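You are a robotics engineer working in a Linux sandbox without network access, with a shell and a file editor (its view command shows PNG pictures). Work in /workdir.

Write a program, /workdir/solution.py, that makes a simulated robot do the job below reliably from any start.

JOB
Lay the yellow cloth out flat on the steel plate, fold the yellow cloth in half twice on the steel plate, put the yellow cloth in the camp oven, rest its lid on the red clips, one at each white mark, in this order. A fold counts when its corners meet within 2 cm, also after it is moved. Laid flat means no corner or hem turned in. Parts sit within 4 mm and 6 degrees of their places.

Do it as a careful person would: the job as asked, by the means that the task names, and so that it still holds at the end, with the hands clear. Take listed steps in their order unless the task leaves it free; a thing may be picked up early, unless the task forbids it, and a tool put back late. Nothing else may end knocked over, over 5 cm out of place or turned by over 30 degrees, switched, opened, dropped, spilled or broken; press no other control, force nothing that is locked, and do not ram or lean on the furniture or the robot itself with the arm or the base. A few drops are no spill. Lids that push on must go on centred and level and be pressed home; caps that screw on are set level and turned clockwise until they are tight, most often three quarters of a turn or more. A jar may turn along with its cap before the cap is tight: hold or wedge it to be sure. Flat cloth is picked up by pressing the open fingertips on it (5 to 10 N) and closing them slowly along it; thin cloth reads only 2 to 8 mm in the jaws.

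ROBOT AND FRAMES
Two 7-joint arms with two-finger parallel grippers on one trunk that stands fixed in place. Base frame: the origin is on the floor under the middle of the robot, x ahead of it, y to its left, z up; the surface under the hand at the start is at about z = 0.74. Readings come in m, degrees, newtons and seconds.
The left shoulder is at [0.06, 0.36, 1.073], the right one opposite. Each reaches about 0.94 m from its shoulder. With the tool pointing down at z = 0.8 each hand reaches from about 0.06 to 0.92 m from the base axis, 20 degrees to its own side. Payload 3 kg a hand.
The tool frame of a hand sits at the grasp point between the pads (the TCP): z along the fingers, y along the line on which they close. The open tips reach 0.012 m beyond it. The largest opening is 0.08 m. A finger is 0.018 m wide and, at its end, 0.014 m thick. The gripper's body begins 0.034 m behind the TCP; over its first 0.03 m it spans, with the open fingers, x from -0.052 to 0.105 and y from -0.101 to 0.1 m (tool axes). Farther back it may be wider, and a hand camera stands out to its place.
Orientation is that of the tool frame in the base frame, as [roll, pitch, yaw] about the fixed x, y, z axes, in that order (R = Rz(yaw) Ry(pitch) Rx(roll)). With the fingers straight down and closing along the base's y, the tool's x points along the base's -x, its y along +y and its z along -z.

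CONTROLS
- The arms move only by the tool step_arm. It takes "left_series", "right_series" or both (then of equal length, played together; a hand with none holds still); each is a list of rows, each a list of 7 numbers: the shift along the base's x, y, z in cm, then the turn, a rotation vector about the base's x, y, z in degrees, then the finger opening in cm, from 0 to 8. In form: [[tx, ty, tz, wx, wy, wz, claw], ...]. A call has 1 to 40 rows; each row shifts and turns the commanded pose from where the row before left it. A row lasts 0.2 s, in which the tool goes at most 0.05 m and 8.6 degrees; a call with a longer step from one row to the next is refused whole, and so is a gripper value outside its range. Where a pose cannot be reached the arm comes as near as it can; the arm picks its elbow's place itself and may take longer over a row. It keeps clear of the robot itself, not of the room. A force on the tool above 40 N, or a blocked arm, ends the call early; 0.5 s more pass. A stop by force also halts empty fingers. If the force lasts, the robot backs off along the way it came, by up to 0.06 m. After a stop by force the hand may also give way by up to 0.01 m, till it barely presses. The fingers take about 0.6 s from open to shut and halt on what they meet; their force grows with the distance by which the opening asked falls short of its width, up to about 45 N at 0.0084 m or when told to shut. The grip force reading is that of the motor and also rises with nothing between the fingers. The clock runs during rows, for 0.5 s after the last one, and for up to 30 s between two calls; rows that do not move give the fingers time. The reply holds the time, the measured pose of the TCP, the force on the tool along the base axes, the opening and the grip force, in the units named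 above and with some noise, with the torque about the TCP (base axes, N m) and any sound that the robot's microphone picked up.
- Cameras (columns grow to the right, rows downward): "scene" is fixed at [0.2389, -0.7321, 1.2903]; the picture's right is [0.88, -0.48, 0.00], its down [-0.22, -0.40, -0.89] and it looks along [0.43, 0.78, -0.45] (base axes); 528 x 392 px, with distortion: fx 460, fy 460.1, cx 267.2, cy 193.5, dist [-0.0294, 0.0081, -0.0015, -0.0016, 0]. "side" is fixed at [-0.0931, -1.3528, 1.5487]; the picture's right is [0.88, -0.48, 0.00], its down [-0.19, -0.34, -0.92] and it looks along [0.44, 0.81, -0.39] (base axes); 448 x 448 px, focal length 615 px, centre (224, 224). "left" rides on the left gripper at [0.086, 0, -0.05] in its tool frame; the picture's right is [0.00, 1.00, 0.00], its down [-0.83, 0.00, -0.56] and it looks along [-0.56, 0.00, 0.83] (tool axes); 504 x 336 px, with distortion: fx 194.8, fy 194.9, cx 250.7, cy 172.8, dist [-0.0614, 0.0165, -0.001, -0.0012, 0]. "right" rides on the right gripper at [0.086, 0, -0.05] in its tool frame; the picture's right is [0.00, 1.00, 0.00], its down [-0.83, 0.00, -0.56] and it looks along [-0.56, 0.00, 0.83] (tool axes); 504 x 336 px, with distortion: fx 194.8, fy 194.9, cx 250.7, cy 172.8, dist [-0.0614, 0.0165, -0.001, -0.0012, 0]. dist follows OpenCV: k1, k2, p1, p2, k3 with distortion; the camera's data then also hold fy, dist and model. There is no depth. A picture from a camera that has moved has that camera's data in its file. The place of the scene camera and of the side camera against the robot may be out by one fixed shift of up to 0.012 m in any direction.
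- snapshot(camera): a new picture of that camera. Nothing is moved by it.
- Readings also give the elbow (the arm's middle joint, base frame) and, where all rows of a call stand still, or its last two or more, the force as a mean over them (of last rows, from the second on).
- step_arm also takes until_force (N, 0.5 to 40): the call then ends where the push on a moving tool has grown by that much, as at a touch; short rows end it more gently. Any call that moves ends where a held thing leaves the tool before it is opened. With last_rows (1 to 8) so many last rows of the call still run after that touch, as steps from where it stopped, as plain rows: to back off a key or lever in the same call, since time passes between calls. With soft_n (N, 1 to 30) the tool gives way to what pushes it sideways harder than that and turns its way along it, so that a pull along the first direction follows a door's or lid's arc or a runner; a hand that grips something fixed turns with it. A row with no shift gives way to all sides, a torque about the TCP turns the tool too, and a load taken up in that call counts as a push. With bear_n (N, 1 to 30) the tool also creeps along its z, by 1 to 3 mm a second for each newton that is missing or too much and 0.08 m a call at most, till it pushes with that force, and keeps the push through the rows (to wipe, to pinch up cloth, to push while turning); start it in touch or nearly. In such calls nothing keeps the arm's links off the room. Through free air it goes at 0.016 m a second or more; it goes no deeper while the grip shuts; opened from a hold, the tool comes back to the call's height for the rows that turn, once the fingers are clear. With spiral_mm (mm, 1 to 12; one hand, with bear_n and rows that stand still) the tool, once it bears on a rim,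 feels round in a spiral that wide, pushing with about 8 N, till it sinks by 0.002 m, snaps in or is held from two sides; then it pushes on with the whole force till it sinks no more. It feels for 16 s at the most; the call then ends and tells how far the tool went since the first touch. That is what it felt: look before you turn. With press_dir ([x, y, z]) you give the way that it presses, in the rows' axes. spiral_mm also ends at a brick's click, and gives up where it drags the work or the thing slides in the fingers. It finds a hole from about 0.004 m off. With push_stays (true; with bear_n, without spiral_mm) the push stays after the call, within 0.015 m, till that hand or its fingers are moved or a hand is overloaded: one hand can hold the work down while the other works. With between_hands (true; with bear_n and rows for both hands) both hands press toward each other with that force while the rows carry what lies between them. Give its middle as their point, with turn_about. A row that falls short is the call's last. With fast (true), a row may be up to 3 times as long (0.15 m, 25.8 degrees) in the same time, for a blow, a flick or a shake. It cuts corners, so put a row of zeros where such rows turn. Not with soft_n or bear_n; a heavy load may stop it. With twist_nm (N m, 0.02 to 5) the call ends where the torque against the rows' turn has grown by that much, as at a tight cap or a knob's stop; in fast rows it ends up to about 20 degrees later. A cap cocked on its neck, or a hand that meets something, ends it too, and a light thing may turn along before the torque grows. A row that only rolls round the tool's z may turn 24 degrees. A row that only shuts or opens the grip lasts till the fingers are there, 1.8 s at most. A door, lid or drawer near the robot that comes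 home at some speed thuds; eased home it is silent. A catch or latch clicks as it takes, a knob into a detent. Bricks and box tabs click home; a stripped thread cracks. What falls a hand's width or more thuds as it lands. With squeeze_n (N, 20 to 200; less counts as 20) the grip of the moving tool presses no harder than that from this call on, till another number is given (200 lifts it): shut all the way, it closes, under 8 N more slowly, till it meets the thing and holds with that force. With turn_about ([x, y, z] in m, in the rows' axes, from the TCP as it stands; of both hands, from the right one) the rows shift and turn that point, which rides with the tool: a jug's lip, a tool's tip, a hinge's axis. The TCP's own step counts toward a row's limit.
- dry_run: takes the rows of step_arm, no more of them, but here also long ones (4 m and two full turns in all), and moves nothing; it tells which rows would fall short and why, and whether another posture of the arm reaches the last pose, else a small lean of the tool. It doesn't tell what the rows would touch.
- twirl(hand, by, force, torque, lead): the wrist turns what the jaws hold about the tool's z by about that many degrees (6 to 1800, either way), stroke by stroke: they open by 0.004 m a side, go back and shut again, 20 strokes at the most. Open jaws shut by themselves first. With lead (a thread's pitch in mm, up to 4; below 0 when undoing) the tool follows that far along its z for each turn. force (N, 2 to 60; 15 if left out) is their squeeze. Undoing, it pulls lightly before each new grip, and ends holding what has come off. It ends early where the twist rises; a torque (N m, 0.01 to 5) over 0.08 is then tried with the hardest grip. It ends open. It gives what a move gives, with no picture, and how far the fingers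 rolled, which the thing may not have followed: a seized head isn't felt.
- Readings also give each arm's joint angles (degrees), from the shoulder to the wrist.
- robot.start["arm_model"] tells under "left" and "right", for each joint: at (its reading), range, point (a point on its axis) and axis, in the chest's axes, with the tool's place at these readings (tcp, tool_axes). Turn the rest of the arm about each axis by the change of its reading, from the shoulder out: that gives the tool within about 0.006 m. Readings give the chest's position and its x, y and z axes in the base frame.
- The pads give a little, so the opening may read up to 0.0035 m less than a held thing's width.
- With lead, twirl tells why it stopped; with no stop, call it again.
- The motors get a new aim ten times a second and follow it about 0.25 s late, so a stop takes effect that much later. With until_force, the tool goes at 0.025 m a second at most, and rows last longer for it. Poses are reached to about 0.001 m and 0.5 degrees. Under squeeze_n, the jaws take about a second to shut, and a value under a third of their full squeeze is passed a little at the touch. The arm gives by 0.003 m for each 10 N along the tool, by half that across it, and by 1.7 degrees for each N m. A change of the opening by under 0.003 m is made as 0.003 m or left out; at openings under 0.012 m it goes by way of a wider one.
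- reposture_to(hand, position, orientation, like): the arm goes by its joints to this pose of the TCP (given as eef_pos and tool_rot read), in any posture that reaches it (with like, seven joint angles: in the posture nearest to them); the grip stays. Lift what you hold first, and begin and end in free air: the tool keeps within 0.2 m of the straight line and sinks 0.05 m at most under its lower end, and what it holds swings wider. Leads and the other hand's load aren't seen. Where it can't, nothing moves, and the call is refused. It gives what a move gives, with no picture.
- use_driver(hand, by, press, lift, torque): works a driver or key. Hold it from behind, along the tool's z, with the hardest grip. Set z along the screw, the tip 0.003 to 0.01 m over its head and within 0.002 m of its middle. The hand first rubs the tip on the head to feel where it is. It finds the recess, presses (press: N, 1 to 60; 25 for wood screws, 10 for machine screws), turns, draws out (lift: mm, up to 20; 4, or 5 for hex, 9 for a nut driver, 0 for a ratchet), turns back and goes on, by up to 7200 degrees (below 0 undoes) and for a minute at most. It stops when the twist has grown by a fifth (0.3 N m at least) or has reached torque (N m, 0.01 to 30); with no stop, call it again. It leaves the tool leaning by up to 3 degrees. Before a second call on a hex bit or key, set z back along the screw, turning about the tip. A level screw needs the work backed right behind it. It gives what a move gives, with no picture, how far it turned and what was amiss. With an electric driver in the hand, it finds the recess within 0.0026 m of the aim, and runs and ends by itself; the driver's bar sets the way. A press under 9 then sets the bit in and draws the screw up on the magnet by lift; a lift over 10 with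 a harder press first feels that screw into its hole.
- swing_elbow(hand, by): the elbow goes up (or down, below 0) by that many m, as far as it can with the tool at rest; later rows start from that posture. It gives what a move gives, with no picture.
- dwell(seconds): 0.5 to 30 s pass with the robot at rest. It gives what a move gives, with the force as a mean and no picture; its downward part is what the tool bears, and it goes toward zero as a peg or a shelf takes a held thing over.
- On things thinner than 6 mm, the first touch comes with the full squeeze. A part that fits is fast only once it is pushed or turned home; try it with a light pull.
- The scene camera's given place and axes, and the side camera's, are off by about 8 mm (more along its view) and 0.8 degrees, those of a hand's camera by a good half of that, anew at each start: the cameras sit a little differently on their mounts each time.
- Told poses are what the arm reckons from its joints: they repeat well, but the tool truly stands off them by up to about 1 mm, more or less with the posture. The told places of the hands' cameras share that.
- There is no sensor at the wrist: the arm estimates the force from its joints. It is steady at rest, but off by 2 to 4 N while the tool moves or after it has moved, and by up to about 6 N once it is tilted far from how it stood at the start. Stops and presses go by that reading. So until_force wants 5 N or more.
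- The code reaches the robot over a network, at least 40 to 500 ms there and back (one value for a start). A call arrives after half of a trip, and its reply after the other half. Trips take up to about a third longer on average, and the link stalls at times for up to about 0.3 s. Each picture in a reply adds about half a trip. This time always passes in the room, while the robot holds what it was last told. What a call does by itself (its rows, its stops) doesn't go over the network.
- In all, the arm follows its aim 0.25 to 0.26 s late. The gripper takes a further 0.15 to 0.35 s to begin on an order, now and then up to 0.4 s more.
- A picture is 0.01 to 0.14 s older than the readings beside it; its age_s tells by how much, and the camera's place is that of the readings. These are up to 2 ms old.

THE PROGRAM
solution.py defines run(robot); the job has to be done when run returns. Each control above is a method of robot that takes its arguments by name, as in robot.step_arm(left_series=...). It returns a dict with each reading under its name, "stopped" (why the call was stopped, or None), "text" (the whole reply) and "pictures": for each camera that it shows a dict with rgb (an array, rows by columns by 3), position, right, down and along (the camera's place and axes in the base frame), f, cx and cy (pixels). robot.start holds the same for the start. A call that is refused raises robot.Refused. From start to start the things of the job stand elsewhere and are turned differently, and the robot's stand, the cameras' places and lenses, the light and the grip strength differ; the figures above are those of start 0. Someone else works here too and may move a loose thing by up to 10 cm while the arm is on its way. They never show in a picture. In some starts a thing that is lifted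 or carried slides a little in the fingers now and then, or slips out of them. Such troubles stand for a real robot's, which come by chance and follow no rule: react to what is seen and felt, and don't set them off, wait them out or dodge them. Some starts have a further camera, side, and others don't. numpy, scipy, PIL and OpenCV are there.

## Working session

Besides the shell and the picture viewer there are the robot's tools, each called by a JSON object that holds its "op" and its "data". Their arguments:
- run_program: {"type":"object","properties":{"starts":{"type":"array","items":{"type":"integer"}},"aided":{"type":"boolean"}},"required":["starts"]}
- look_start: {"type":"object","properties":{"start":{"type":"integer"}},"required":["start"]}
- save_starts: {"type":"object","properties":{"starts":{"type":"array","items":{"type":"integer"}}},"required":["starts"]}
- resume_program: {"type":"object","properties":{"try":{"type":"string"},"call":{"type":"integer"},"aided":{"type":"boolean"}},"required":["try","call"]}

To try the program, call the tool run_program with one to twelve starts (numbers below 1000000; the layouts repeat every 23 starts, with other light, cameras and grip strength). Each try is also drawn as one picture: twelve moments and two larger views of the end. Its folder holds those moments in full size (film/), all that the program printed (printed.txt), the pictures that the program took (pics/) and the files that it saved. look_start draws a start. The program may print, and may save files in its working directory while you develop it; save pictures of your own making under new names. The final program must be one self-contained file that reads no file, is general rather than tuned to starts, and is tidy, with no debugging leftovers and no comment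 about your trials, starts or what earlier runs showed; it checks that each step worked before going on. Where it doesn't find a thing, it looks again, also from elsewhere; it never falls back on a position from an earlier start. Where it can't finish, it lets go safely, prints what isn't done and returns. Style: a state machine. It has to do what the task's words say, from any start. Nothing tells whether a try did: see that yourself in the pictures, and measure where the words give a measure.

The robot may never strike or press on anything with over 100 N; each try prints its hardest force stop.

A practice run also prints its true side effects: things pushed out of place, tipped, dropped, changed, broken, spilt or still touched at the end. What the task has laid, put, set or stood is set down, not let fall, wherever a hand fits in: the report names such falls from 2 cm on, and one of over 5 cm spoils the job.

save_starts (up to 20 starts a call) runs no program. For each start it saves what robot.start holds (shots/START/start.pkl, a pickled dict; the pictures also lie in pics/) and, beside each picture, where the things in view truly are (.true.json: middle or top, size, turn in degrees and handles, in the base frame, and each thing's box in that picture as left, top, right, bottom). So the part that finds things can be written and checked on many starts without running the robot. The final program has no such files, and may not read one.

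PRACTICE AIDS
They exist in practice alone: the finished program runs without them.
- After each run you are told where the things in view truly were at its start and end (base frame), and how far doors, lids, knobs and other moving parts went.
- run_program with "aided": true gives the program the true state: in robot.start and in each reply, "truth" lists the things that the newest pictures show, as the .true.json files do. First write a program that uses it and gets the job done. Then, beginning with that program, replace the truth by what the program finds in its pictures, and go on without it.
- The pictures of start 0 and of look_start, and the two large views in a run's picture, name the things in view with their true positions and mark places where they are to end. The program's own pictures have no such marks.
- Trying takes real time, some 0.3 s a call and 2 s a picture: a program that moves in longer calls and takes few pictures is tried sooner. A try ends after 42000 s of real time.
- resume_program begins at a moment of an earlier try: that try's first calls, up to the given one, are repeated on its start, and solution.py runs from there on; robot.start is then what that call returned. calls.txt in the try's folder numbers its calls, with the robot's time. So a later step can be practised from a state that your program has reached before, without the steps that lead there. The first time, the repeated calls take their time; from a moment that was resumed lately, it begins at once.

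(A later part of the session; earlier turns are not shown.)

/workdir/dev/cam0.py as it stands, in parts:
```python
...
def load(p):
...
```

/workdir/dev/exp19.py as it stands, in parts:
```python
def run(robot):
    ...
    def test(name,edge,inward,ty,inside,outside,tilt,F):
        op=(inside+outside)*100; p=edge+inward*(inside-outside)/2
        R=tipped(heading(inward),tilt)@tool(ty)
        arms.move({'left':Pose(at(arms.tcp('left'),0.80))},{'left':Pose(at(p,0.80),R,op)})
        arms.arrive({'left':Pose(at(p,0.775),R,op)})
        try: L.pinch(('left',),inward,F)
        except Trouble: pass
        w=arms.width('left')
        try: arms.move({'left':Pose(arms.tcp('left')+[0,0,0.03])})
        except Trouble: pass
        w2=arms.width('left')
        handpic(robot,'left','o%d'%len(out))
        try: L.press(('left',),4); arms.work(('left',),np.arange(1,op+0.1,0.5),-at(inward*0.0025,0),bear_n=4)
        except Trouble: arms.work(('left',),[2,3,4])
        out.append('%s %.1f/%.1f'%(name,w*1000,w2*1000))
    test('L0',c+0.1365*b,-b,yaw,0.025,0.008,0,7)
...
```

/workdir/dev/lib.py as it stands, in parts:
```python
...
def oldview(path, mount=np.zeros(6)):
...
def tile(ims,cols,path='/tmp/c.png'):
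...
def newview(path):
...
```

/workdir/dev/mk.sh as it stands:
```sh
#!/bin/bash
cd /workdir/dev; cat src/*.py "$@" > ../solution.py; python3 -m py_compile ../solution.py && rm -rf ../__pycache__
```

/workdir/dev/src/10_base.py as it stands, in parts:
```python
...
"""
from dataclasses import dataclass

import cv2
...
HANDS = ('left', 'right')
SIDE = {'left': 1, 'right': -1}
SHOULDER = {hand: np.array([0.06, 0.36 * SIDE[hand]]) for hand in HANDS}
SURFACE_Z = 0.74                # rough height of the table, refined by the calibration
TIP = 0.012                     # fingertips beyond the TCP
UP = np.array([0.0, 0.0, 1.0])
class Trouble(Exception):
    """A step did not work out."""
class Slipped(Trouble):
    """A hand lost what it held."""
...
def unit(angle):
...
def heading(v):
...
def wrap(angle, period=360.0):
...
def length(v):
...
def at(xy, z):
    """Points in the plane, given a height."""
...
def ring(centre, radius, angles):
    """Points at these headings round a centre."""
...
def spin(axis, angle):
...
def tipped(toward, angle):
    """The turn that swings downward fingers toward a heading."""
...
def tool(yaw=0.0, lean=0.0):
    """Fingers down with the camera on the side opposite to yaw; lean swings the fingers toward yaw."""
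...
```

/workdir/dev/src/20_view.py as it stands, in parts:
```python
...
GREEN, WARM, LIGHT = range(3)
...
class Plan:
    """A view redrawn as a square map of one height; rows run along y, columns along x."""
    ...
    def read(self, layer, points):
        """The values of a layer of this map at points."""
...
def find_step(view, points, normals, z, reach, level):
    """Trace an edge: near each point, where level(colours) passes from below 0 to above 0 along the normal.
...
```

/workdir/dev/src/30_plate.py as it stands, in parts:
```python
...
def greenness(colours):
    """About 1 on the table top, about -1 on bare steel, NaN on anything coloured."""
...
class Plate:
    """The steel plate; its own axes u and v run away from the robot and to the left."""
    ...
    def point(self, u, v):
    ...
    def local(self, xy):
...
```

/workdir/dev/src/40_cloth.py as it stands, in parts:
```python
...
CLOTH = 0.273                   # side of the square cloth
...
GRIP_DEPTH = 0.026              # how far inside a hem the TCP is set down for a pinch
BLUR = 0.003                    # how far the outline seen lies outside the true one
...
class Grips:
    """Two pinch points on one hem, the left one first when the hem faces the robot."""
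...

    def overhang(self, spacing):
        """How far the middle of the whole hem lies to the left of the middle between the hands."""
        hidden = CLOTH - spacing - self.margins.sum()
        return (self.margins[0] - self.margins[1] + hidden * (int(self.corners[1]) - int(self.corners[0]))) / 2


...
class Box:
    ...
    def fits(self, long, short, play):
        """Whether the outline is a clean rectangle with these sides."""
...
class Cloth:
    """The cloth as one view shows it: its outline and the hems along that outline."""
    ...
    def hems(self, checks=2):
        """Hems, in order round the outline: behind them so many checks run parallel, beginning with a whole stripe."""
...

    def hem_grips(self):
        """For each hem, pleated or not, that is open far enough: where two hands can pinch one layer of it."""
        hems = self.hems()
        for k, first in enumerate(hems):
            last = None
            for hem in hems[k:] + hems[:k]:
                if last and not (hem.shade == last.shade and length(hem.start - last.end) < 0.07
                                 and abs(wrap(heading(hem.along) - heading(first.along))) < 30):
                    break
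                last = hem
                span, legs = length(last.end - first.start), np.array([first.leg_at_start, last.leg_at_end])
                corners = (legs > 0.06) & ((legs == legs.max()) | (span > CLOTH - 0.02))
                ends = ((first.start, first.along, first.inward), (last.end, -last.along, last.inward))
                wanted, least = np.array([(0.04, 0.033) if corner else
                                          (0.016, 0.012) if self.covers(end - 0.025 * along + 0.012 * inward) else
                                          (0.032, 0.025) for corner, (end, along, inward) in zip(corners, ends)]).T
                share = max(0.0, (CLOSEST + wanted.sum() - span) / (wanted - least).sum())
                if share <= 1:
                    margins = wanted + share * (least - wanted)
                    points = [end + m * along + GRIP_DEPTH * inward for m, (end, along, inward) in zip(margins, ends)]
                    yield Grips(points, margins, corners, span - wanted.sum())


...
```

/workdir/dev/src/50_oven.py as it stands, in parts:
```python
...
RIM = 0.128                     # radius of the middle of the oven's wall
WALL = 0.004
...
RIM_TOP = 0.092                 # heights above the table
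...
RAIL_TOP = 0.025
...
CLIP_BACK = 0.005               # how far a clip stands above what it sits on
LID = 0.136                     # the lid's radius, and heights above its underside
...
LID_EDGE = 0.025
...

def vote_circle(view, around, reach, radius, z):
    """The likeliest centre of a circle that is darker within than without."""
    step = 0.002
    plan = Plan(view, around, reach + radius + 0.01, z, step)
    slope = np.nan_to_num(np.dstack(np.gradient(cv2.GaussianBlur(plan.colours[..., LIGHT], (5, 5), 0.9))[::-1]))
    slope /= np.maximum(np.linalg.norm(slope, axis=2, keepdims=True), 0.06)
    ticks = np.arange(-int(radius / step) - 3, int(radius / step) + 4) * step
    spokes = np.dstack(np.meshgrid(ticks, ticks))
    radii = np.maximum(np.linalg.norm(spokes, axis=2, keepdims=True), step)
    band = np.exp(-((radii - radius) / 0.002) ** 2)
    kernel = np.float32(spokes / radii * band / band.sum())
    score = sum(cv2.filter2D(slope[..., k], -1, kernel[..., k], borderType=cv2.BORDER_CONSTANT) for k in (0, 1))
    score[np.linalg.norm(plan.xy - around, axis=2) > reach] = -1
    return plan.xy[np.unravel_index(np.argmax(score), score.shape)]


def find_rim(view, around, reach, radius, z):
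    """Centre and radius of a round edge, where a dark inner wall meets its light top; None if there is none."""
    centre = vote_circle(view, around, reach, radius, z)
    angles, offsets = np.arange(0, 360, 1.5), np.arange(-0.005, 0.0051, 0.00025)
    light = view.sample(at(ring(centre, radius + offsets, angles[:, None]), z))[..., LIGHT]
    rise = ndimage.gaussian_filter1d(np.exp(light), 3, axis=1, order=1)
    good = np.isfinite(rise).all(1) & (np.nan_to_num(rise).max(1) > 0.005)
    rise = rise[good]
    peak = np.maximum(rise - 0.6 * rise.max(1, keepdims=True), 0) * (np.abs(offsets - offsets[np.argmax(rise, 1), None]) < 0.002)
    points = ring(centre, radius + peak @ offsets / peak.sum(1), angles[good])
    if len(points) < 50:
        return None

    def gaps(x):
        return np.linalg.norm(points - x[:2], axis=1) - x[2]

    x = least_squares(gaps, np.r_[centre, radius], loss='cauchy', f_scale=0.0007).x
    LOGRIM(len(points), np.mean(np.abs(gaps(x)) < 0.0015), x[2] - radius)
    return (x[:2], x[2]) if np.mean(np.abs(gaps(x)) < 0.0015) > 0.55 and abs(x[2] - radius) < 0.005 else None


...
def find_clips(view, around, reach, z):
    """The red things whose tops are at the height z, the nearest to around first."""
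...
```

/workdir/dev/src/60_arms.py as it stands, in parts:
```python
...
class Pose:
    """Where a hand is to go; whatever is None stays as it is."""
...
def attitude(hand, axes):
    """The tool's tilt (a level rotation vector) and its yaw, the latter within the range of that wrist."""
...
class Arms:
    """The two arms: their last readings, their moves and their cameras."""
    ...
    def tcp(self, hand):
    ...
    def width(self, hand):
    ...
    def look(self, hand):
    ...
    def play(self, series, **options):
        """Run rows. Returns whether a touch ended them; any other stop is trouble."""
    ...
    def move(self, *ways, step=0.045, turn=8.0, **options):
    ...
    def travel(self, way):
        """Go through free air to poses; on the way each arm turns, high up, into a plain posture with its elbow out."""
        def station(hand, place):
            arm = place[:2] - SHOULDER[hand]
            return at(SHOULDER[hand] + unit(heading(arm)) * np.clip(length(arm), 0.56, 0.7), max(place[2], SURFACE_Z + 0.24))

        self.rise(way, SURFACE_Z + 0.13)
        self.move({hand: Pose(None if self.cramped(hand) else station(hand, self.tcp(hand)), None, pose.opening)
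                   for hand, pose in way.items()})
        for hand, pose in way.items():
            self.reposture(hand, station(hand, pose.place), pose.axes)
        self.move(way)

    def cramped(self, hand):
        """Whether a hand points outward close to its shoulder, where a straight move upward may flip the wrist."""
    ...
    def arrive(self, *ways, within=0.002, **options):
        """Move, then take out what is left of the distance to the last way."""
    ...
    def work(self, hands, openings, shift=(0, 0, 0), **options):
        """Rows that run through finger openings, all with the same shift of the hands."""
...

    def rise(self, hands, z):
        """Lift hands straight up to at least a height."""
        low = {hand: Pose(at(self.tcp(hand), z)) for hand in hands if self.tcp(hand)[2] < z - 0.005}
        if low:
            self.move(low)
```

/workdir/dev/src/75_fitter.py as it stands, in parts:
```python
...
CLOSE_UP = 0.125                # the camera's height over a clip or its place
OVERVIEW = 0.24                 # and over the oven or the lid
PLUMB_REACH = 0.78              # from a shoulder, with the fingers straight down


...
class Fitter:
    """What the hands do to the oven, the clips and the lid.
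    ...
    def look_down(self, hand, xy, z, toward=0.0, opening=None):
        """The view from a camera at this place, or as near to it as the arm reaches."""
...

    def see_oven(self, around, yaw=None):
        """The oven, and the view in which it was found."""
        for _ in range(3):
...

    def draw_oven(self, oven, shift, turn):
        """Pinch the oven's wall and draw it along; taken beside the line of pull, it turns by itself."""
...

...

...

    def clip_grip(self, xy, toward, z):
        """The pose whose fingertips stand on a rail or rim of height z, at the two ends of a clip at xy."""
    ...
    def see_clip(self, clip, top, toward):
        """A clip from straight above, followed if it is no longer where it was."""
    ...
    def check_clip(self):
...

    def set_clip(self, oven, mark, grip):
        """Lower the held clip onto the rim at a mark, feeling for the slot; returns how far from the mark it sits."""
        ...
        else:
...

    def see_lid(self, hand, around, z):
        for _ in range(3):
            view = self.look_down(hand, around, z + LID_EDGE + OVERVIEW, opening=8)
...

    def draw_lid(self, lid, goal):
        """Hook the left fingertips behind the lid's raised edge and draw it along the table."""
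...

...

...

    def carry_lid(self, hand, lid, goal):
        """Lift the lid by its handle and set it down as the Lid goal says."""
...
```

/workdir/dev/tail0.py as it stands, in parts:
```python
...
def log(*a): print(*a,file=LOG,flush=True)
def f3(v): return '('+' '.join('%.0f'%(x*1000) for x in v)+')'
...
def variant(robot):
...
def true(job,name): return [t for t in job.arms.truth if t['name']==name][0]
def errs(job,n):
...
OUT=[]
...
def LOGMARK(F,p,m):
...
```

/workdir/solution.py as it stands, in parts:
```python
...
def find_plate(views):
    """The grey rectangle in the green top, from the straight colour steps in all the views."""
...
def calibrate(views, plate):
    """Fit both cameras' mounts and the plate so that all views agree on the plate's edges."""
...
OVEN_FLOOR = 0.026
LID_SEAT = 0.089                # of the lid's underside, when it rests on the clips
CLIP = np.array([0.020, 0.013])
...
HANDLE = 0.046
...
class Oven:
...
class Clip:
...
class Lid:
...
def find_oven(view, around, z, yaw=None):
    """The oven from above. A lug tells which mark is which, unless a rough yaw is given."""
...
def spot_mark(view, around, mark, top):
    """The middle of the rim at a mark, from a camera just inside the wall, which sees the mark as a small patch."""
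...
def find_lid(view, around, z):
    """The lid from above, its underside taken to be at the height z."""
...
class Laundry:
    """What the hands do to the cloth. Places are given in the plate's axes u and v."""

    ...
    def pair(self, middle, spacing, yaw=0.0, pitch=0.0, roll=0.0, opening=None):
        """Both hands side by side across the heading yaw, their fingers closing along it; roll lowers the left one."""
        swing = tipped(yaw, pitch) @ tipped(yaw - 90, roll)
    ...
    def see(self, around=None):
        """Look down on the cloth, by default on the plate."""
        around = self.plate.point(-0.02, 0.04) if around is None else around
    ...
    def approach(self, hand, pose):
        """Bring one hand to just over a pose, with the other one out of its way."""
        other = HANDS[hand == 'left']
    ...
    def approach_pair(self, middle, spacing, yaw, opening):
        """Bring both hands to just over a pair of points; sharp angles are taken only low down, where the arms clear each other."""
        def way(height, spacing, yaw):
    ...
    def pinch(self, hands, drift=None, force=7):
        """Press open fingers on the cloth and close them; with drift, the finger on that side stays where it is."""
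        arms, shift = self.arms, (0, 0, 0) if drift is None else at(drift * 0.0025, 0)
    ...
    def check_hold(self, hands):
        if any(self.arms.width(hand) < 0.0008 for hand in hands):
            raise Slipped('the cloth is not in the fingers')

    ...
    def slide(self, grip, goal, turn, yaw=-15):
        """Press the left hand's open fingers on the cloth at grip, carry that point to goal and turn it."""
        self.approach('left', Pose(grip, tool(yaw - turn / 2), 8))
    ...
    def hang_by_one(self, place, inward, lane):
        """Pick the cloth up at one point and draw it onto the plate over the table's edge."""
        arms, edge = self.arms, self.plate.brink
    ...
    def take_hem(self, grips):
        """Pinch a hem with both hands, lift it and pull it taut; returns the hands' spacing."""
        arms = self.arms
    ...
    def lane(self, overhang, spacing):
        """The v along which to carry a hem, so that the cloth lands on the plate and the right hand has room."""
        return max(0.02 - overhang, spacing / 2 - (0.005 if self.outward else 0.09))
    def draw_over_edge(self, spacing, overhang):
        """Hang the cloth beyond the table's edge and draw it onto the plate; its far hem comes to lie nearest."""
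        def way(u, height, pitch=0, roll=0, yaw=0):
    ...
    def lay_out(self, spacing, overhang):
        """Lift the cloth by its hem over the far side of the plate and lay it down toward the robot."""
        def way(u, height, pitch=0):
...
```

View /tmp/c.png

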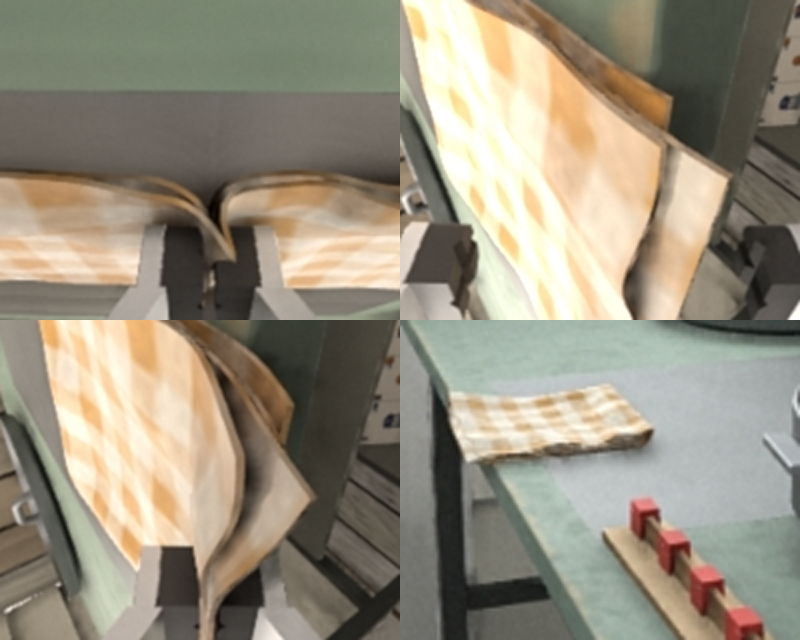

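```bash
cd /workdir/dev; python3 - <<'E'
s=open('src/50_oven.py').read()
a=s.index("def vote_circle"); b=s.index("def find_rim")
s=s[:a]+'''def vote_circle(views, around, reach, radius, z, shun=None):
    """The likeliest centre of a circle that is darker within than without, and that does not overlap one round shun."""
    step = 0.002 if reach < 0.2 else 0.004
    ticks = np.arange(-int(radius / step) - 3, int(radius / step) + 4) * step
    spokes = np.dstack(np.meshgrid(ticks, ticks))
    radii = np.maximum(np.linalg.norm(spokes, axis=2, keepdims=True), step)
    band = np.exp(-((radii - radius) / step) ** 2)
    kernel = np.float32(spokes / radii * band / band.sum())
    score = 0
    for view in views:
        plan = Plan(view, around, reach + radius + 0.01, z, step)
        slope = np.nan_to_num(np.dstack(np.gradient(cv2.GaussianBlur(plan.colours[..., LIGHT], (5, 5), 0.9))[::-1]))
        slope /= np.maximum(np.linalg.norm(slope, axis=2, keepdims=True), 0.06)
        score += sum(cv2.filter2D(slope[..., k], -1, kernel[..., k], borderType=cv2.BORDER_CONSTANT) for k in (0, 1))
    score[np.linalg.norm(plan.xy - around, axis=2) > reach] = -1
    if shun is not None:
        score[np.linalg.norm(plan.xy - shun, axis=2) < 1.8 * radius] = -1
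    LOGRIM('vote', score.max())
    return plan.xy[np.unravel_index(np.argmax(score), score.shape)]


'''+s[b:]
s=s.replace("centre = vote_circle(view, around, reach, radius, z)","centre = vote_circle([view], around, reach, radius, z)")
open('src/50_oven.py','w').write(s)
s=open('src/75_fitter.py').read().replace("vote_circle(view,","vote_circle([view],")
open('src/75_fitter.py','w').write(s)
E
cat > /tmp/t.py <<'E'
exec(open('/workdir/dev/lib.py').read())
import re,time
V=[]
def LOGRIM(*a): V.append(round(float(a[-1]),2))
for d in sorted(glob.glob('/workdir/runs/05[2-5]_start*')):
    fs=sorted(glob.glob(d+'/v*.pkl'))
    if len(fs)<12 or '053' in d: continue
    late=[pickle.load(open(f,'rb')) for f in fs]
    mounts={list(o['pictures'])[0]:o['mount'] for o in late}; pl=Plate(**[o for o in late if o['plate']][0]['plate'])
    vs=[oldview(f,mounts.get(list(o['pictures'])[0])) for f,o in zip(fs[:8],late)]
    T={}
    for v in vs:
        for t in v.truth: T[t['name']]=np.array(t.get('centre',t.get('top')))[:2]
    mid=pl.point(0.05,0); V.clear(); t0=time.time()
    o=vote_circle(vs,mid,0.6,RIM-WALL/2,pl.z+RIM_TOP); l=vote_circle(vs,mid,0.6,LID-WALL,pl.z+LID_EDGE,o)
    cs=[find_clips(v,mid,0.6,pl.z+RAIL_TOP+CLIP_BACK) for v in vs]
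    print(d[-12:],np.round(1000*(o-T['camp oven'])),np.round(1000*(l-T['camp oven lid'])),V,[len(c) for c in cs],np.round(1000*(np.median([c.place for c in max(cs,key=len)],0)-T['clip board'])),'brink %.3f z %.4f'%(pl.point(pl.brink,0)[0],pl.z),'%.1fs'%(time.time()-t0))
E
python3 /tmp/t.py
```

```text
s/052_start1 [  3. 193.] [-28. -16.] [0.56, 1.05] [5, 4, 1, 5, 0, 2, 3, 2] [1. 0.] brink 0.541 z 0.7419 1.7s
/052_start19 [-60.  38.] [-21. -29.] [0.54, 1.2] [5, 4, 1, 5, 0, 2, 2, 2] [0. 1.] brink 0.547 z 0.7420 1.6s
/052_start22 [ 2. -2.] [-25. -53.] [0.57, 0.74] [5, 4, 0, 5, 0, 2, 3, 2] [1. 0.] brink 0.549 z 0.7419 1.5s
s/052_start8 [ 13. 191.] [-25. -38.] [0.58, 0.94] [5, 3, 1, 5, 0, 2, 3, 2] [-1.  1.] brink 0.545 z 0.7411 1.5s
054_start100 [ -6. 147.] [-20. -38.] [0.55, 0.99] [5, 4, 1, 5, 0, 2, 4, 2] [0. 1.] brink 0.550 z 0.7400 1.6s
054_start101 [-31. 149.] [-24. -21.] [0.52, 1.24] [5, 4, 1, 5, 0, 3, 3, 2] [-1. -0.] brink 0.545 z 0.7415 1.5s
054_start102 [-29.  66.] [-25. -33.] [0.56, 1.1] [5, 4, 1, 5, 0, 3, 1, 2] [-1. -0.] brink 0.549 z 0.7390 1.4s
054_start103 [ 28. 198.] [-22. -21.] [0.55, 1.16] [5, 4, 1, 5, 0, 2, 2, 2] [0. 0.] brink 0.549 z 0.7405 1.4s
054_start104 [-16. 121.] [-23. -22.] [0.49, 1.01] [5, 4, 1, 5, 0, 2, 1, 2] [2. 1.] brink 0.543 z 0.7408 1.4s
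054_start105 [-31.  85.] [-22. -39.] [0.61, 0.92] [5, 4, 1, 5, 0, 2, 2, 2] [-1. -2.] brink 0.541 z 0.7392 1.5s
054_start106 [ 28. 183.] [-28. -17.] [0.54, 0.92] [5, 4, 1, 5, 0, 3, 2, 2] [ 0. -1.] brink 0.545 z 0.7401 1.4s
054_start107 [-23. 118.] [-27. -19.] [0.54, 1.13] [5, 4, 0, 5, 0, 3, 2, 3] [0. 0.] brink 0.550 z 0.7422 1.4s
055_start101 [ 25. 189.] [-28. -17.] [0.55, 1.05] [5, 4, 1, 5, 0, 3, 2, 2] [-1. -0.] brink 0.545 z 0.7411 1.3s
055_start104 [ -0. 141.] [-27. -22.] [0.6, 1.04] [5, 4, 1, 5, 0, 2, 4, 2] [2. 1.] brink 0.543 z 0.7406 1.2s
055_start105 [ 1. -7.] [-30. -19.] [0.58, 1.01] [5, 4, 1, 5, 0, 2, 5, 2] [-1. -2.] brink 0.539 z 0.7403 1.2s
055_start108 [-314.  504.] [-28. -33.] [0.58, 1.11] [5, 4, 1, 5, 0, 3, 3, 2] [-0.  1.] brink 0.549 z 0.7419 1.2s
055_start109 [-28.  76.] [-26. -19.] [0.57, 0.94] [5, 4, 0, 5, 0, 3, 2, 2] [ 0. -2.] brink 0.550 z 0.7415 1.3s
055_start110 [ -0. 139.] [-24. -37.] [0.56, 0.98] [5, 3, 1, 5, 0, 3, 2, 2] [-0.  1.] brink 0.545 z 0.7407 1.3s
055_start111 [4. 2.] [-21. -33.] [0.89, 0.99] [5, 4, 1, 5, 0, 2, 5, 2] [-1. -0.] brink 0.553 z 0.7397 1.2s
055_start112 [-37.  52.] [-27. -19.] [0.49, 1.16] [5, 4, 1, 5, 0, 2, 2, 2] [-1. -1.] brink 0.549 z 0.7393 1.2s
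```

```bash
cd /workdir/dev; cat > /tmp/t2.py <<'E'
exec(open('/workdir/dev/lib.py').read())
fs=sorted(glob.glob('/workdir/runs/055_start108/v*.pkl'))
tile([cv2.resize(oldview(f).rgb[:,:,::-1],None,fx=0.62,fy=0.62,interpolation=cv2.INTER_AREA) for f in fs[:8]],4)
E
python3 /tmp/t2.py
```

```text
(no output)
```

View /tmp/c.png

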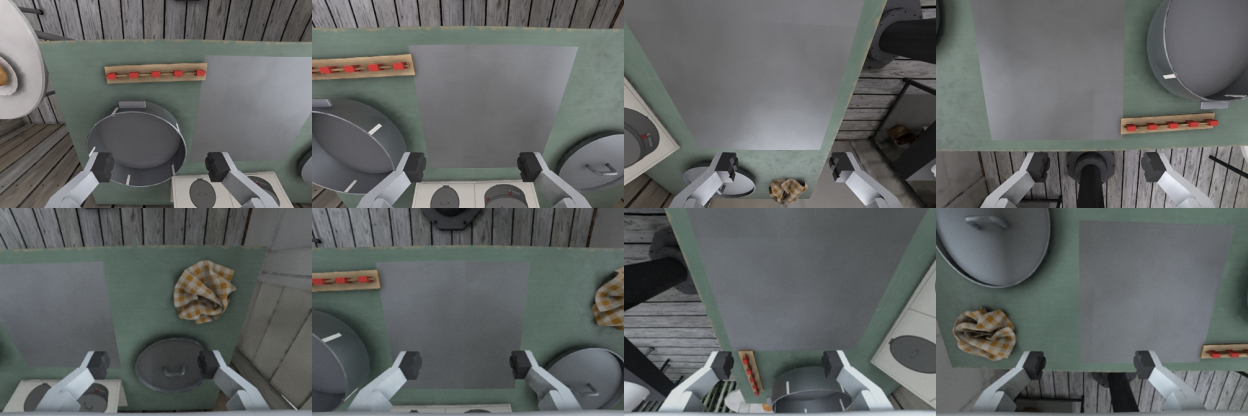

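```bash
cd /workdir/dev; python3 - <<'E'
s=open('src/50_oven.py').read()
s=s.replace('''def vote_circle(views, around, reach, radius, z, shun=None):
    """The likeliest centre of a circle that is darker within than without, and that does not overlap one round shun."""''','''def vote_circle(views, around, reach, radius, z, level=lambda colours: colours[..., LIGHT], shun=None):
    """The likeliest centre of a circle whose level is lower within than without, and that does not overlap one round shun."""''')
s=s.replace("cv2.GaussianBlur(plan.colours[..., LIGHT], (5, 5), 0.9)","cv2.GaussianBlur(level(plan.colours), (5, 5), 0.9)")
open('src/50_oven.py','w').write(s)
t=open('/tmp/t.py').read()
t=t.replace("o=vote_circle(vs,mid,0.6,RIM-WALL/2,pl.z+RIM_TOP); l=vote_circle(vs,mid,0.6,LID-WALL,pl.z+LID_EDGE,o)","G=lambda c:np.float32(0.25*np.clip(greenness(c),-1,1)); o=vote_circle(vs,mid,0.6,RIM+WALL/2,pl.z+RIM_TOP,G); l=vote_circle(vs,mid,0.6,LID,pl.z+LID_EDGE-0.005,G,o)").replace(",[len(c) for c in cs],np.round(1000*(np.median([c.place for c in max(cs,key=len)],0)-T['clip board'])),'brink %.3f z %.4f'%(pl.point(pl.brink,0)[0],pl.z),'%.1fs'%(time.time()-t0)","")
open('/tmp/t.py','w').write(t)
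E
python3 /tmp/t.py
```

```text
s/052_start1 [-121.  329.] [0. 0.] [0.97, 1.36]
/052_start19 [-120.  262.] [3. 3.] [0.92, 0.84]
/052_start22 [-106.  346.] [-1. -1.] [0.89, 1.44]
s/052_start8 [-119.  319.] [-1.  2.] [0.98, 1.61]
054_start100 [-110.  319.] [4. 2.] [0.88, 1.5]
054_start101 [-91. 269.] [-136. -661.] [0.9, 1.41]
054_start102 [-93. 270.] [-109. -677.] [0.85, 1.44]
054_start103 [-92. 330.] [-102. -733.] [0.96, 1.28]
054_start104 [-92. 321.] [5. 6.] [0.88, 1.16]
054_start105 [-91. 321.] [6. 1.] [0.98, 1.19]
054_start106 [-100.  291.] [-0.  3.] [0.96, 1.48]
054_start107 [-111.  258.] [1. 5.] [0.94, 1.27]
055_start101 [-87. 269.] [-136. -665.] [0.91, 1.54]
055_start104 [-96. 325.] [5. 2.] [1.03, 1.45]
055_start105 [-87. 393.] [2. 1.] [1.06, 1.53]
055_start108 [-102.  336.] [-104. -745.] [1.01, 1.36]
055_start109 [-100.  288.] [-118. -707.] [0.79, 1.12]
055_start110 [-100.  291.] [-112. -693.] [0.97, 1.49]
055_start111 [-120.  290.] [3. 3.] [0.99, 1.54]
055_start112 [-93. 264.] [1. 1.] [0.85, 1.07]
```

```bash
cd /workdir/dev; python3 - <<'E'
s=open('src/50_oven.py').read()
a=s.index("def vote_circle"); b=s.index("def find_rim")
s=s[:a]+'''def vote_circle(view, around, reach, radius, z):
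    """The likeliest centre of a circle that is darker within than without."""
    step = 0.002
    plan = Plan(view, around, reach + radius + 0.01, z, step)
    slope = np.nan_to_num(np.dstack(np.gradient(cv2.GaussianBlur(plan.colours[..., LIGHT], (5, 5), 0.9))[::-1]))
    slope /= np.maximum(np.linalg.norm(slope, axis=2, keepdims=True), 0.06)
    ticks = np.arange(-int(radius / step) - 3, int(radius / step) + 4) * step
    spokes = np.dstack(np.meshgrid(ticks, ticks))
    radii = np.maximum(np.linalg.norm(spokes, axis=2, keepdims=True), step)
    band = np.exp(-((radii - radius) / 0.002) ** 2)
    kernel = np.float32(spokes / radii * band / band.sum())
    score = sum(cv2.filter2D(slope[..., k], -1, kernel[..., k], borderType=cv2.BORDER_CONSTANT) for k in (0, 1))
    score[np.linalg.norm(plan.xy - around, axis=2) > reach] = -1
    return plan.xy[np.unravel_index(np.argmax(score), score.shape)]


'''+s[b:]
s=s.replace("vote_circle([view],","vote_circle(view,")
open('src/50_oven.py','w').write(s)
s=open('src/75_fitter.py').read().replace("vote_circle([view],","vote_circle(view,")
open('src/75_fitter.py','w').write(s)
s=open('src/30_plate.py').read()
s=s.rstrip()+'''


def find_brink(views, plate):
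    """The u of the table's near edge, traced in calibrated views."""
    line = plate.point(plate.brink, 0) + np.linspace(-0.3, 0.3, 120)[:, None] * unit(plate.yaw + 90)
    found = np.vstack([find_step(view, line, unit(plate.yaw), plate.z, 0.016, greenness)[0] for view in views])
    LOGRIM('brink', len(found))
    if len(found) < 15:
        raise Trouble('the edge of the table is not in sight')
    return float(np.median(plate.local(found)[:, 0]))


'''
open('src/30_plate.py','w').write(s)
E
cat > /tmp/t.py <<'E'
exec(open('/workdir/dev/lib.py').read())
V=[]
def LOGRIM(*a): V.append(round(float(a[-1]),4) if len(a)==2 else np.round(a[1:],3))
for d in sorted(glob.glob('/workdir/runs/05[245]_start*')):
    fs=sorted(glob.glob(d+'/v*.pkl'))
    if len(fs)<12: continue
    late=[pickle.load(open(f,'rb')) for f in fs]
    mounts={list(o['pictures'])[0]:o['mount'] for o in late}; pl=Plate(**[o for o in late if o['plate']][0]['plate'])
    vs=[oldview(f,mounts.get(list(o['pictures'])[0])) for f,o in zip(fs[:8],late)]; V.clear()
    b=find_brink(vs,pl); n=V[0]; E=[]
    for f,o in zip(fs,late):
        if o['tag']=='mark':
            v=newview(f); t=[t for t in v.truth if t['name']=='camp oven']
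            if not t: continue
            c=np.array(t[0]['centre'][:2]); V.clear(); r=find_rim(v,c,0.05,RIM-WALL/2,pl.z+RIM_TOP)
            E.append('%.1f'%(1000*length(r[0]-c)) if r else 'X%s'%V)
    print(d[-8:],'%.4f'%pl.point(b,0)[0],n,*E)
E
python3 /tmp/t.py
```

```text
2_start1 0.5464 170.0 0.6 X[array([0.483, 0.   ])] 0.3 2.1 2.5
_start19 0.5472 201.0 1.2 5.8 1.6 3.6 0.4
_start22 0.5472 210.0
2_start8 0.5459 194.0 X[array([0.698, 0.017])] 4.9 1.1 3.8 2.8
start100 0.5473 172.0 1.8 1.9 2.8 3.3 1.3 1.7 3.0 5.2 2.6 2.7
start101 0.5493 190.0 1.9 2.0 0.9 1.8 1.5 1.8
start102 0.5457 179.0 3.3 4.5 1.0 1.0 2.0 2.3 1.2 2.3 2.3 1.2
start103 0.5468 216.0 1.3 1.2 1.7 14.1 0.7 0.9 0.8 1.1 0.9 2.8
start104 0.5470 176.0 1.1 1.3
start105 0.5392 176.0
start106 0.5460 213.0 1.7 1.4 0.5 2.5 2.2 2.3 0.7 1.0 1.1 2.1
start107 0.5469 193.0 0.4 0.5 1.2 2.5 0.6 0.8 0.8 2.0 0.4 0.7
start101 0.5463 180.0 1.1 1.5 0.8 2.8 0.8 1.1 0.9 1.0 0.7 2.7
start104 0.5480 190.0 1.5 1.3 0.7 1.1 1.4 1.8 1.9 1.9 2.7 2.2
start105 0.5456 179.0 2.4 2.9 2.8 1.9 0.6 0.7 3.5 2.6 3.1 2.7
start108 0.5490 173.0 1.6 X[array([0.707, 0.016])] 1.9
start109 0.5468 198.0 1.4 5.3 2.3
start110 0.5463 201.0 0.6 1.0 0.1 1.7 1.4 1.4 2.8 3.0 2.3 4.0
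start111 0.5459 191.0 1.6 2.1 3.1 2.7 1.2 1.4 2.6 3.4 1.0 1.9
start112 0.5450 208.0 2.2 2.6 2.5 2.2 2.4
```

```bash
cd /workdir/dev; cp -r src src_old1; python3 - <<'E'
s=open('src/40_cloth.py').read()
s=s.replace('''    def overhang(self, spacing):''','''    def moved(self, pivot, shift, turn):
        points = [pivot + shift + spin(UP, turn)[:2, :2] @ (point - pivot) for point in self.points]
        return Grips(points, self.margins, self.corners, self.worth)

    def overhang(self, spacing):''')
s=s.replace('''    def hem_grips(self):''','''    def single_grips(self):
        """Pinch points for one hand, each with the way inward: near corners first, then on hems, then on the bare outline."""
        def worth(hem):
            leg = max(hem.leg_at_start, hem.leg_at_end)
            return hem.span + 0.2 * (leg > 0) + 0.5 * leg

        for hem in sorted(self.hems(1), key=worth, reverse=True):
            along = 0.04 if hem.leg_at_start else hem.span - 0.04 if hem.leg_at_end else hem.span / 2
            yield hem.start + along * hem.along + GRIP_DEPTH * hem.inward, hem.inward
        for point in self.outline[::len(self.outline) // 6]:
            inward = unit(heading(self.centre - point))
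            yield point + GRIP_DEPTH * inward, inward

    def hem_grips(self):''')
open('src/40_cloth.py','w').write(s)

s=open('src/60_arms.py').read()
s=s.replace('''        self.rise(way, SURFACE_Z + 0.13)
''','''        for hand in way:
            if self.cramped(hand):
                self.rise((hand,), SURFACE_Z + 0.19)
        self.rise(way, SURFACE_Z + 0.13)
''')
s=s.replace('''    def rise(self, hands, z):''','''    def shut(self, hands, **options):
        """Close the fingers fully; a soft thing that gives way in them can end a call early."""
        for _ in range(4):
            with suppress(Slipped):
                return self.work(hands, [0, 0], **options)

    def holds(self, hand):
        return self.opening[hand] == 0 and self.width(hand) > 0.0008

    def rise(self, hands, z):''')
open('src/60_arms.py','w').write(s)
s=open('src/10_base.py').read()
s=s.replace("from dataclasses import dataclass\n","from collections import Counter\nfrom contextlib import suppress\nfrom dataclasses import dataclass\nfrom itertools import product\n")
s=s.replace("TIP = 0.012 ","PLUMB_REACH = 0.78              # from a shoulder, with the fingers straight down\nTIP = 0.012 ")
open('src/10_base.py','w').write(s)
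E
cat > src/70_laundry.py <<'E'
# ---------------------------------------------------------------- handling the cloth

NARROW = 0.15                   # closer together than this, both hands turn their cameras outward


class Laundry:
    """What the hands do to the cloth. Places are given in the plate's axes u and v."""

    def __init__(self, arms, plate):
        self.arms, self.plate = arms, plate
        self.obstacles = []     # centre and radius of what the right hand has to keep clear of
        self.outward = False    # whether the right hand's camera points away from the left hand

    def spot(self, u, v, height):
        return at(self.plate.point(u, v), self.plate.z + height)

    def aside(self, hand):
        return Pose(self.spot(-0.2, 0.03 + 0.27 * SIDE[hand], 0.25))

    def pair(self, middle, spacing, yaw=0.0, pitch=0.0, roll=0.0, opening=None):
        """Both hands side by side across the heading yaw, their fingers closing along it; roll lowers the left one."""
        swing = tipped(yaw, pitch) @ tipped(yaw - 90, roll)
        across = swing @ at(unit(yaw + 90), 0) * spacing / 2
        lean = np.interp(spacing, *(((0.13, 0.15), (20, 10)) if self.outward else ((0.15, 0.18), (15, 10))))
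        right = tool(yaw + 90, lean) if self.outward else tool(yaw - 90, -lean)
        return {'left': Pose(middle + across, swing @ tool(yaw - 90, lean), opening),
                'right': Pose(middle - across, swing @ right, opening)}

    def see(self, around=None):
        """Look down on the cloth, by default on the plate."""
        around = self.plate.point(-0.02, 0.04) if around is None else around
        arm = around - [0.125, 0] - SHOULDER['left']
        place = SHOULDER['left'] + arm * np.clip(length(arm), 0.5, 0.78) / length(arm)
        self.arms.rise(HANDS, self.plate.z + 0.1)
        self.arms.move({'right': self.aside('right'), 'left': Pose(at(self.arms.tcp('left'), self.plate.z + 0.14))})
        self.arms.travel({'left': Pose(at(place, self.plate.z + 0.275), tool(-179, -34), 8)})
        self.arms.move({'left': Pose()}, {'left': Pose()})
        return Cloth(self.arms.look('left'), around, 0.28, self.plate)

    def approach(self, hand, pose):
        """Bring one hand to just over a pose, with the other one out of its way."""
        other = HANDS[hand == 'left']
        self.arms.move({other: self.aside(other)})
        self.arms.travel({hand: Pose(at(pose.place, self.plate.z + 0.14), pose.axes, pose.opening)})
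        self.arms.arrive({hand: Pose(at(pose.place, self.plate.z + 0.045), pose.axes)})

    def approach_pair(self, middle, spacing, yaw, opening):
        """Bring both hands to just over a pair of points; sharp angles are taken only low down, where the arms clear each other."""
        def way(height, spacing, yaw):
            return self.pair(at(middle, self.plate.z + height), spacing, yaw, opening=opening)

        mild = max(yaw, -45)
        start = way(0.22, spacing, mild)
        for hand, pose in start.items():
            pose.place = self.spot(-0.12, 0.02 + 0.17 * SIDE[hand], 0.22)
        self.arms.travel(start)
        self.arms.move(way(0.15, spacing + 0.04, mild), way(0.13, spacing, mild), way(0.11, spacing, yaw))
        self.arms.arrive(way(0.045, spacing, yaw))

    def press(self, hands, force):
        arms = self.arms
        high = {hand: Pose(at(arms.tcp(hand), self.plate.z + 0.018)) for hand in hands if arms.tcp(hand)[2] > self.plate.z + 0.02}
        if high:
            arms.move(high, step=0.02)
        arms.work(hands, [arms.opening[hands[0]]] * 4, bear_n=force)

    def pinch(self, hands, drift=None):
        """Press open fingers on the cloth and close them; with drift, the finger on that side stays where it is."""
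        arms, shift = self.arms, (0, 0, 0) if drift is None else at(drift * 0.0025, 0)
        self.press(hands, 7)
        for _ in range(4):
            widest = 100 * max(arms.width(hand) for hand in hands)
            with suppress(Slipped):
                arms.work(hands, [*np.arange(widest - 0.5, 0.2, -0.5), 0], shift, bear_n=7)
                break
        arms.shut(hands, bear_n=7)
        self.check_hold(hands)

    def check_hold(self, hands):
        if not all(self.arms.holds(hand) for hand in hands):
            raise Slipped('the cloth is not in the fingers')

    def let_go(self, hands, shift):
        self.arms.work(hands, [1, 2, 3, 4, 5, 5], shift)

    def put_down(self):
        """Lower onto the plate whatever hangs from the hands, and open them."""
        arms, plate = self.arms, self.plate
        hands = [hand for hand in HANDS if arms.holds(hand)]
        if hands:
            middle = np.mean([arms.tcp(hand) for hand in hands], 0)
            if middle[2] > plate.z + 0.04 or plate.local(middle)[0] < plate.brink + 0.02:
                v = 0.04 if 'left' in hands else -0.03
                path = (at(middle, max(middle[2], plate.z + 0.24)), self.spot(-0.15, v, 0.26), self.spot(-0.075, v, 0.06))
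                with suppress(Trouble):
                    for hand in set(HANDS) - set(hands):
                        arms.move({hand: Pose(arms.tcp(hand) + 0.04 * UP, opening=4)}, {hand: self.aside(hand)})
                for point in path:
                    shift = point - np.mean([arms.tcp(hand) for hand in hands], 0)
                    with suppress(Trouble):
                        arms.move({hand: Pose(arms.tcp(hand) + shift) for hand in hands}, step=0.03)
        with suppress(Trouble):
            self.let_go(HANDS, (0, 0, 0.003))

    def slide(self, grip, goal, turn):
        """Press the left hand's open fingers on the cloth at grip, carry that point to goal and turn it."""
        self.approach('left', Pose(grip, tool(-15 - turn / 2), 8))
        self.press(('left',), 6)
        self.arms.move({'left': Pose(at(goal, self.arms.tcp('left')[2]), tool(-15 + turn / 2))}, step=0.008, turn=4, bear_n=6)

    def hang_by_one(self, place, inward):
        """Pick the cloth up at one point and draw it onto the plate over the table's edge."""
        arms, edge, lane = self.arms, self.plate.brink, 0.065
        arm = place - SHOULDER['left']
        if length(arm) < PLUMB_REACH:
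            yaw = -63 + wrap(heading(inward) + 90 + 63, 180)
            side = np.sign(unit(yaw - 90) @ inward)
            self.approach('left', Pose(place, tool(yaw), 4))
            self.pinch(('left',), inward)
        else:
            side = 1
            self.approach('left', Pose(place, tool(heading(arm), 30), 4))
            self.pinch(('left',))
        axes, v = tool(self.plate.yaw - 90 * side), self.plate.local(place)[1]
        arms.move({'left': Pose(at(arms.tcp('left'), self.plate.z + 0.16))},
                  {'left': Pose(self.spot(edge + 0.05, 0.85 * v, 0.34))},
                  {'left': Pose(self.spot(edge - 0.08, (v + lane) / 2, 0.34), axes)},
                  {'left': Pose(self.spot(edge - 0.08, lane, 0.26))}, step=0.04)
        self.check_hold(('left',))
        arms.move(*[{'left': Pose(self.spot(edge + u, lane, height))} for u, height in ((-0.05, 0.16), (0.05, 0.1), (0.23, 0.05))],
                  {'left': Pose(self.spot(edge + 0.31, lane, 0.035), tipped(self.plate.yaw, 15) @ axes)}, step=0.035)
        self.let_go(('left',), (0, 0, 0.003))

    def turns_outward(self, grips):
        return grips.spacing < NARROW or wrap(grips.yaw - self.plate.yaw) < -8

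    def can_take(self, grips, spare=0.0):
        """Whether both hands get at these grips on the plate, with so much to spare."""
        yaw, outward = wrap(grips.yaw - self.plate.yaw), self.turns_outward(grips)
        left, right = grips.points
        bulk = [right + (0.12 if outward else 0.04) * unit(grips.yaw - 90), right + 0.09 * unit(grips.yaw)]
        room = all(length(point - centre) > radius + spare for point in bulk for centre, radius in self.obstacles)
        reach = all(length(point - SHOULDER[hand]) < PLUMB_REACH - 0.01 - spare for hand, point in zip(HANDS, grips.points))
        on_plate = all(u > 0.018 + spare - self.plate.half[0] and abs(v) < self.plate.half[1] - 0.018 - spare
                       for u, v in self.plate.local([left, right]))
        return room and reach and on_plate and -65 + 400 * spare < yaw < (5 if outward else 25) - 400 * spare

    def way_to_take(self, cloth, grips):
        """The least shift and turn of the cloth about its middle after which the grips can be taken; None if there is none."""
        def cost(move):
            return np.hypot(*move[:2]) + 0.0012 * abs(move[2])

        steps = np.arange(-0.12, 0.121, 0.015)
        for u, v, turn in sorted(product(steps, steps, range(-60, 61, 6)), key=cost):
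            shift = self.plate.point(u, v) - self.plate.centre
            if self.can_take(grips.moved(cloth.centre, shift, turn), 0.014):
                return shift, turn
        return None

    def take_hem(self, grips):
        """Pinch a hem with both hands, lift it and pull it taut; returns the hands' spacing."""
        arms = self.arms
        self.outward = self.turns_outward(grips)
        self.approach_pair(grips.middle, grips.spacing, grips.yaw, 4)
        self.pinch(HANDS, unit(grips.yaw))
        middle = (arms.tcp('left') + arms.tcp('right')) / 2
        spacing = grips.spacing + 0.002
        high = self.spot(-0.14, 0.04, 0.22)
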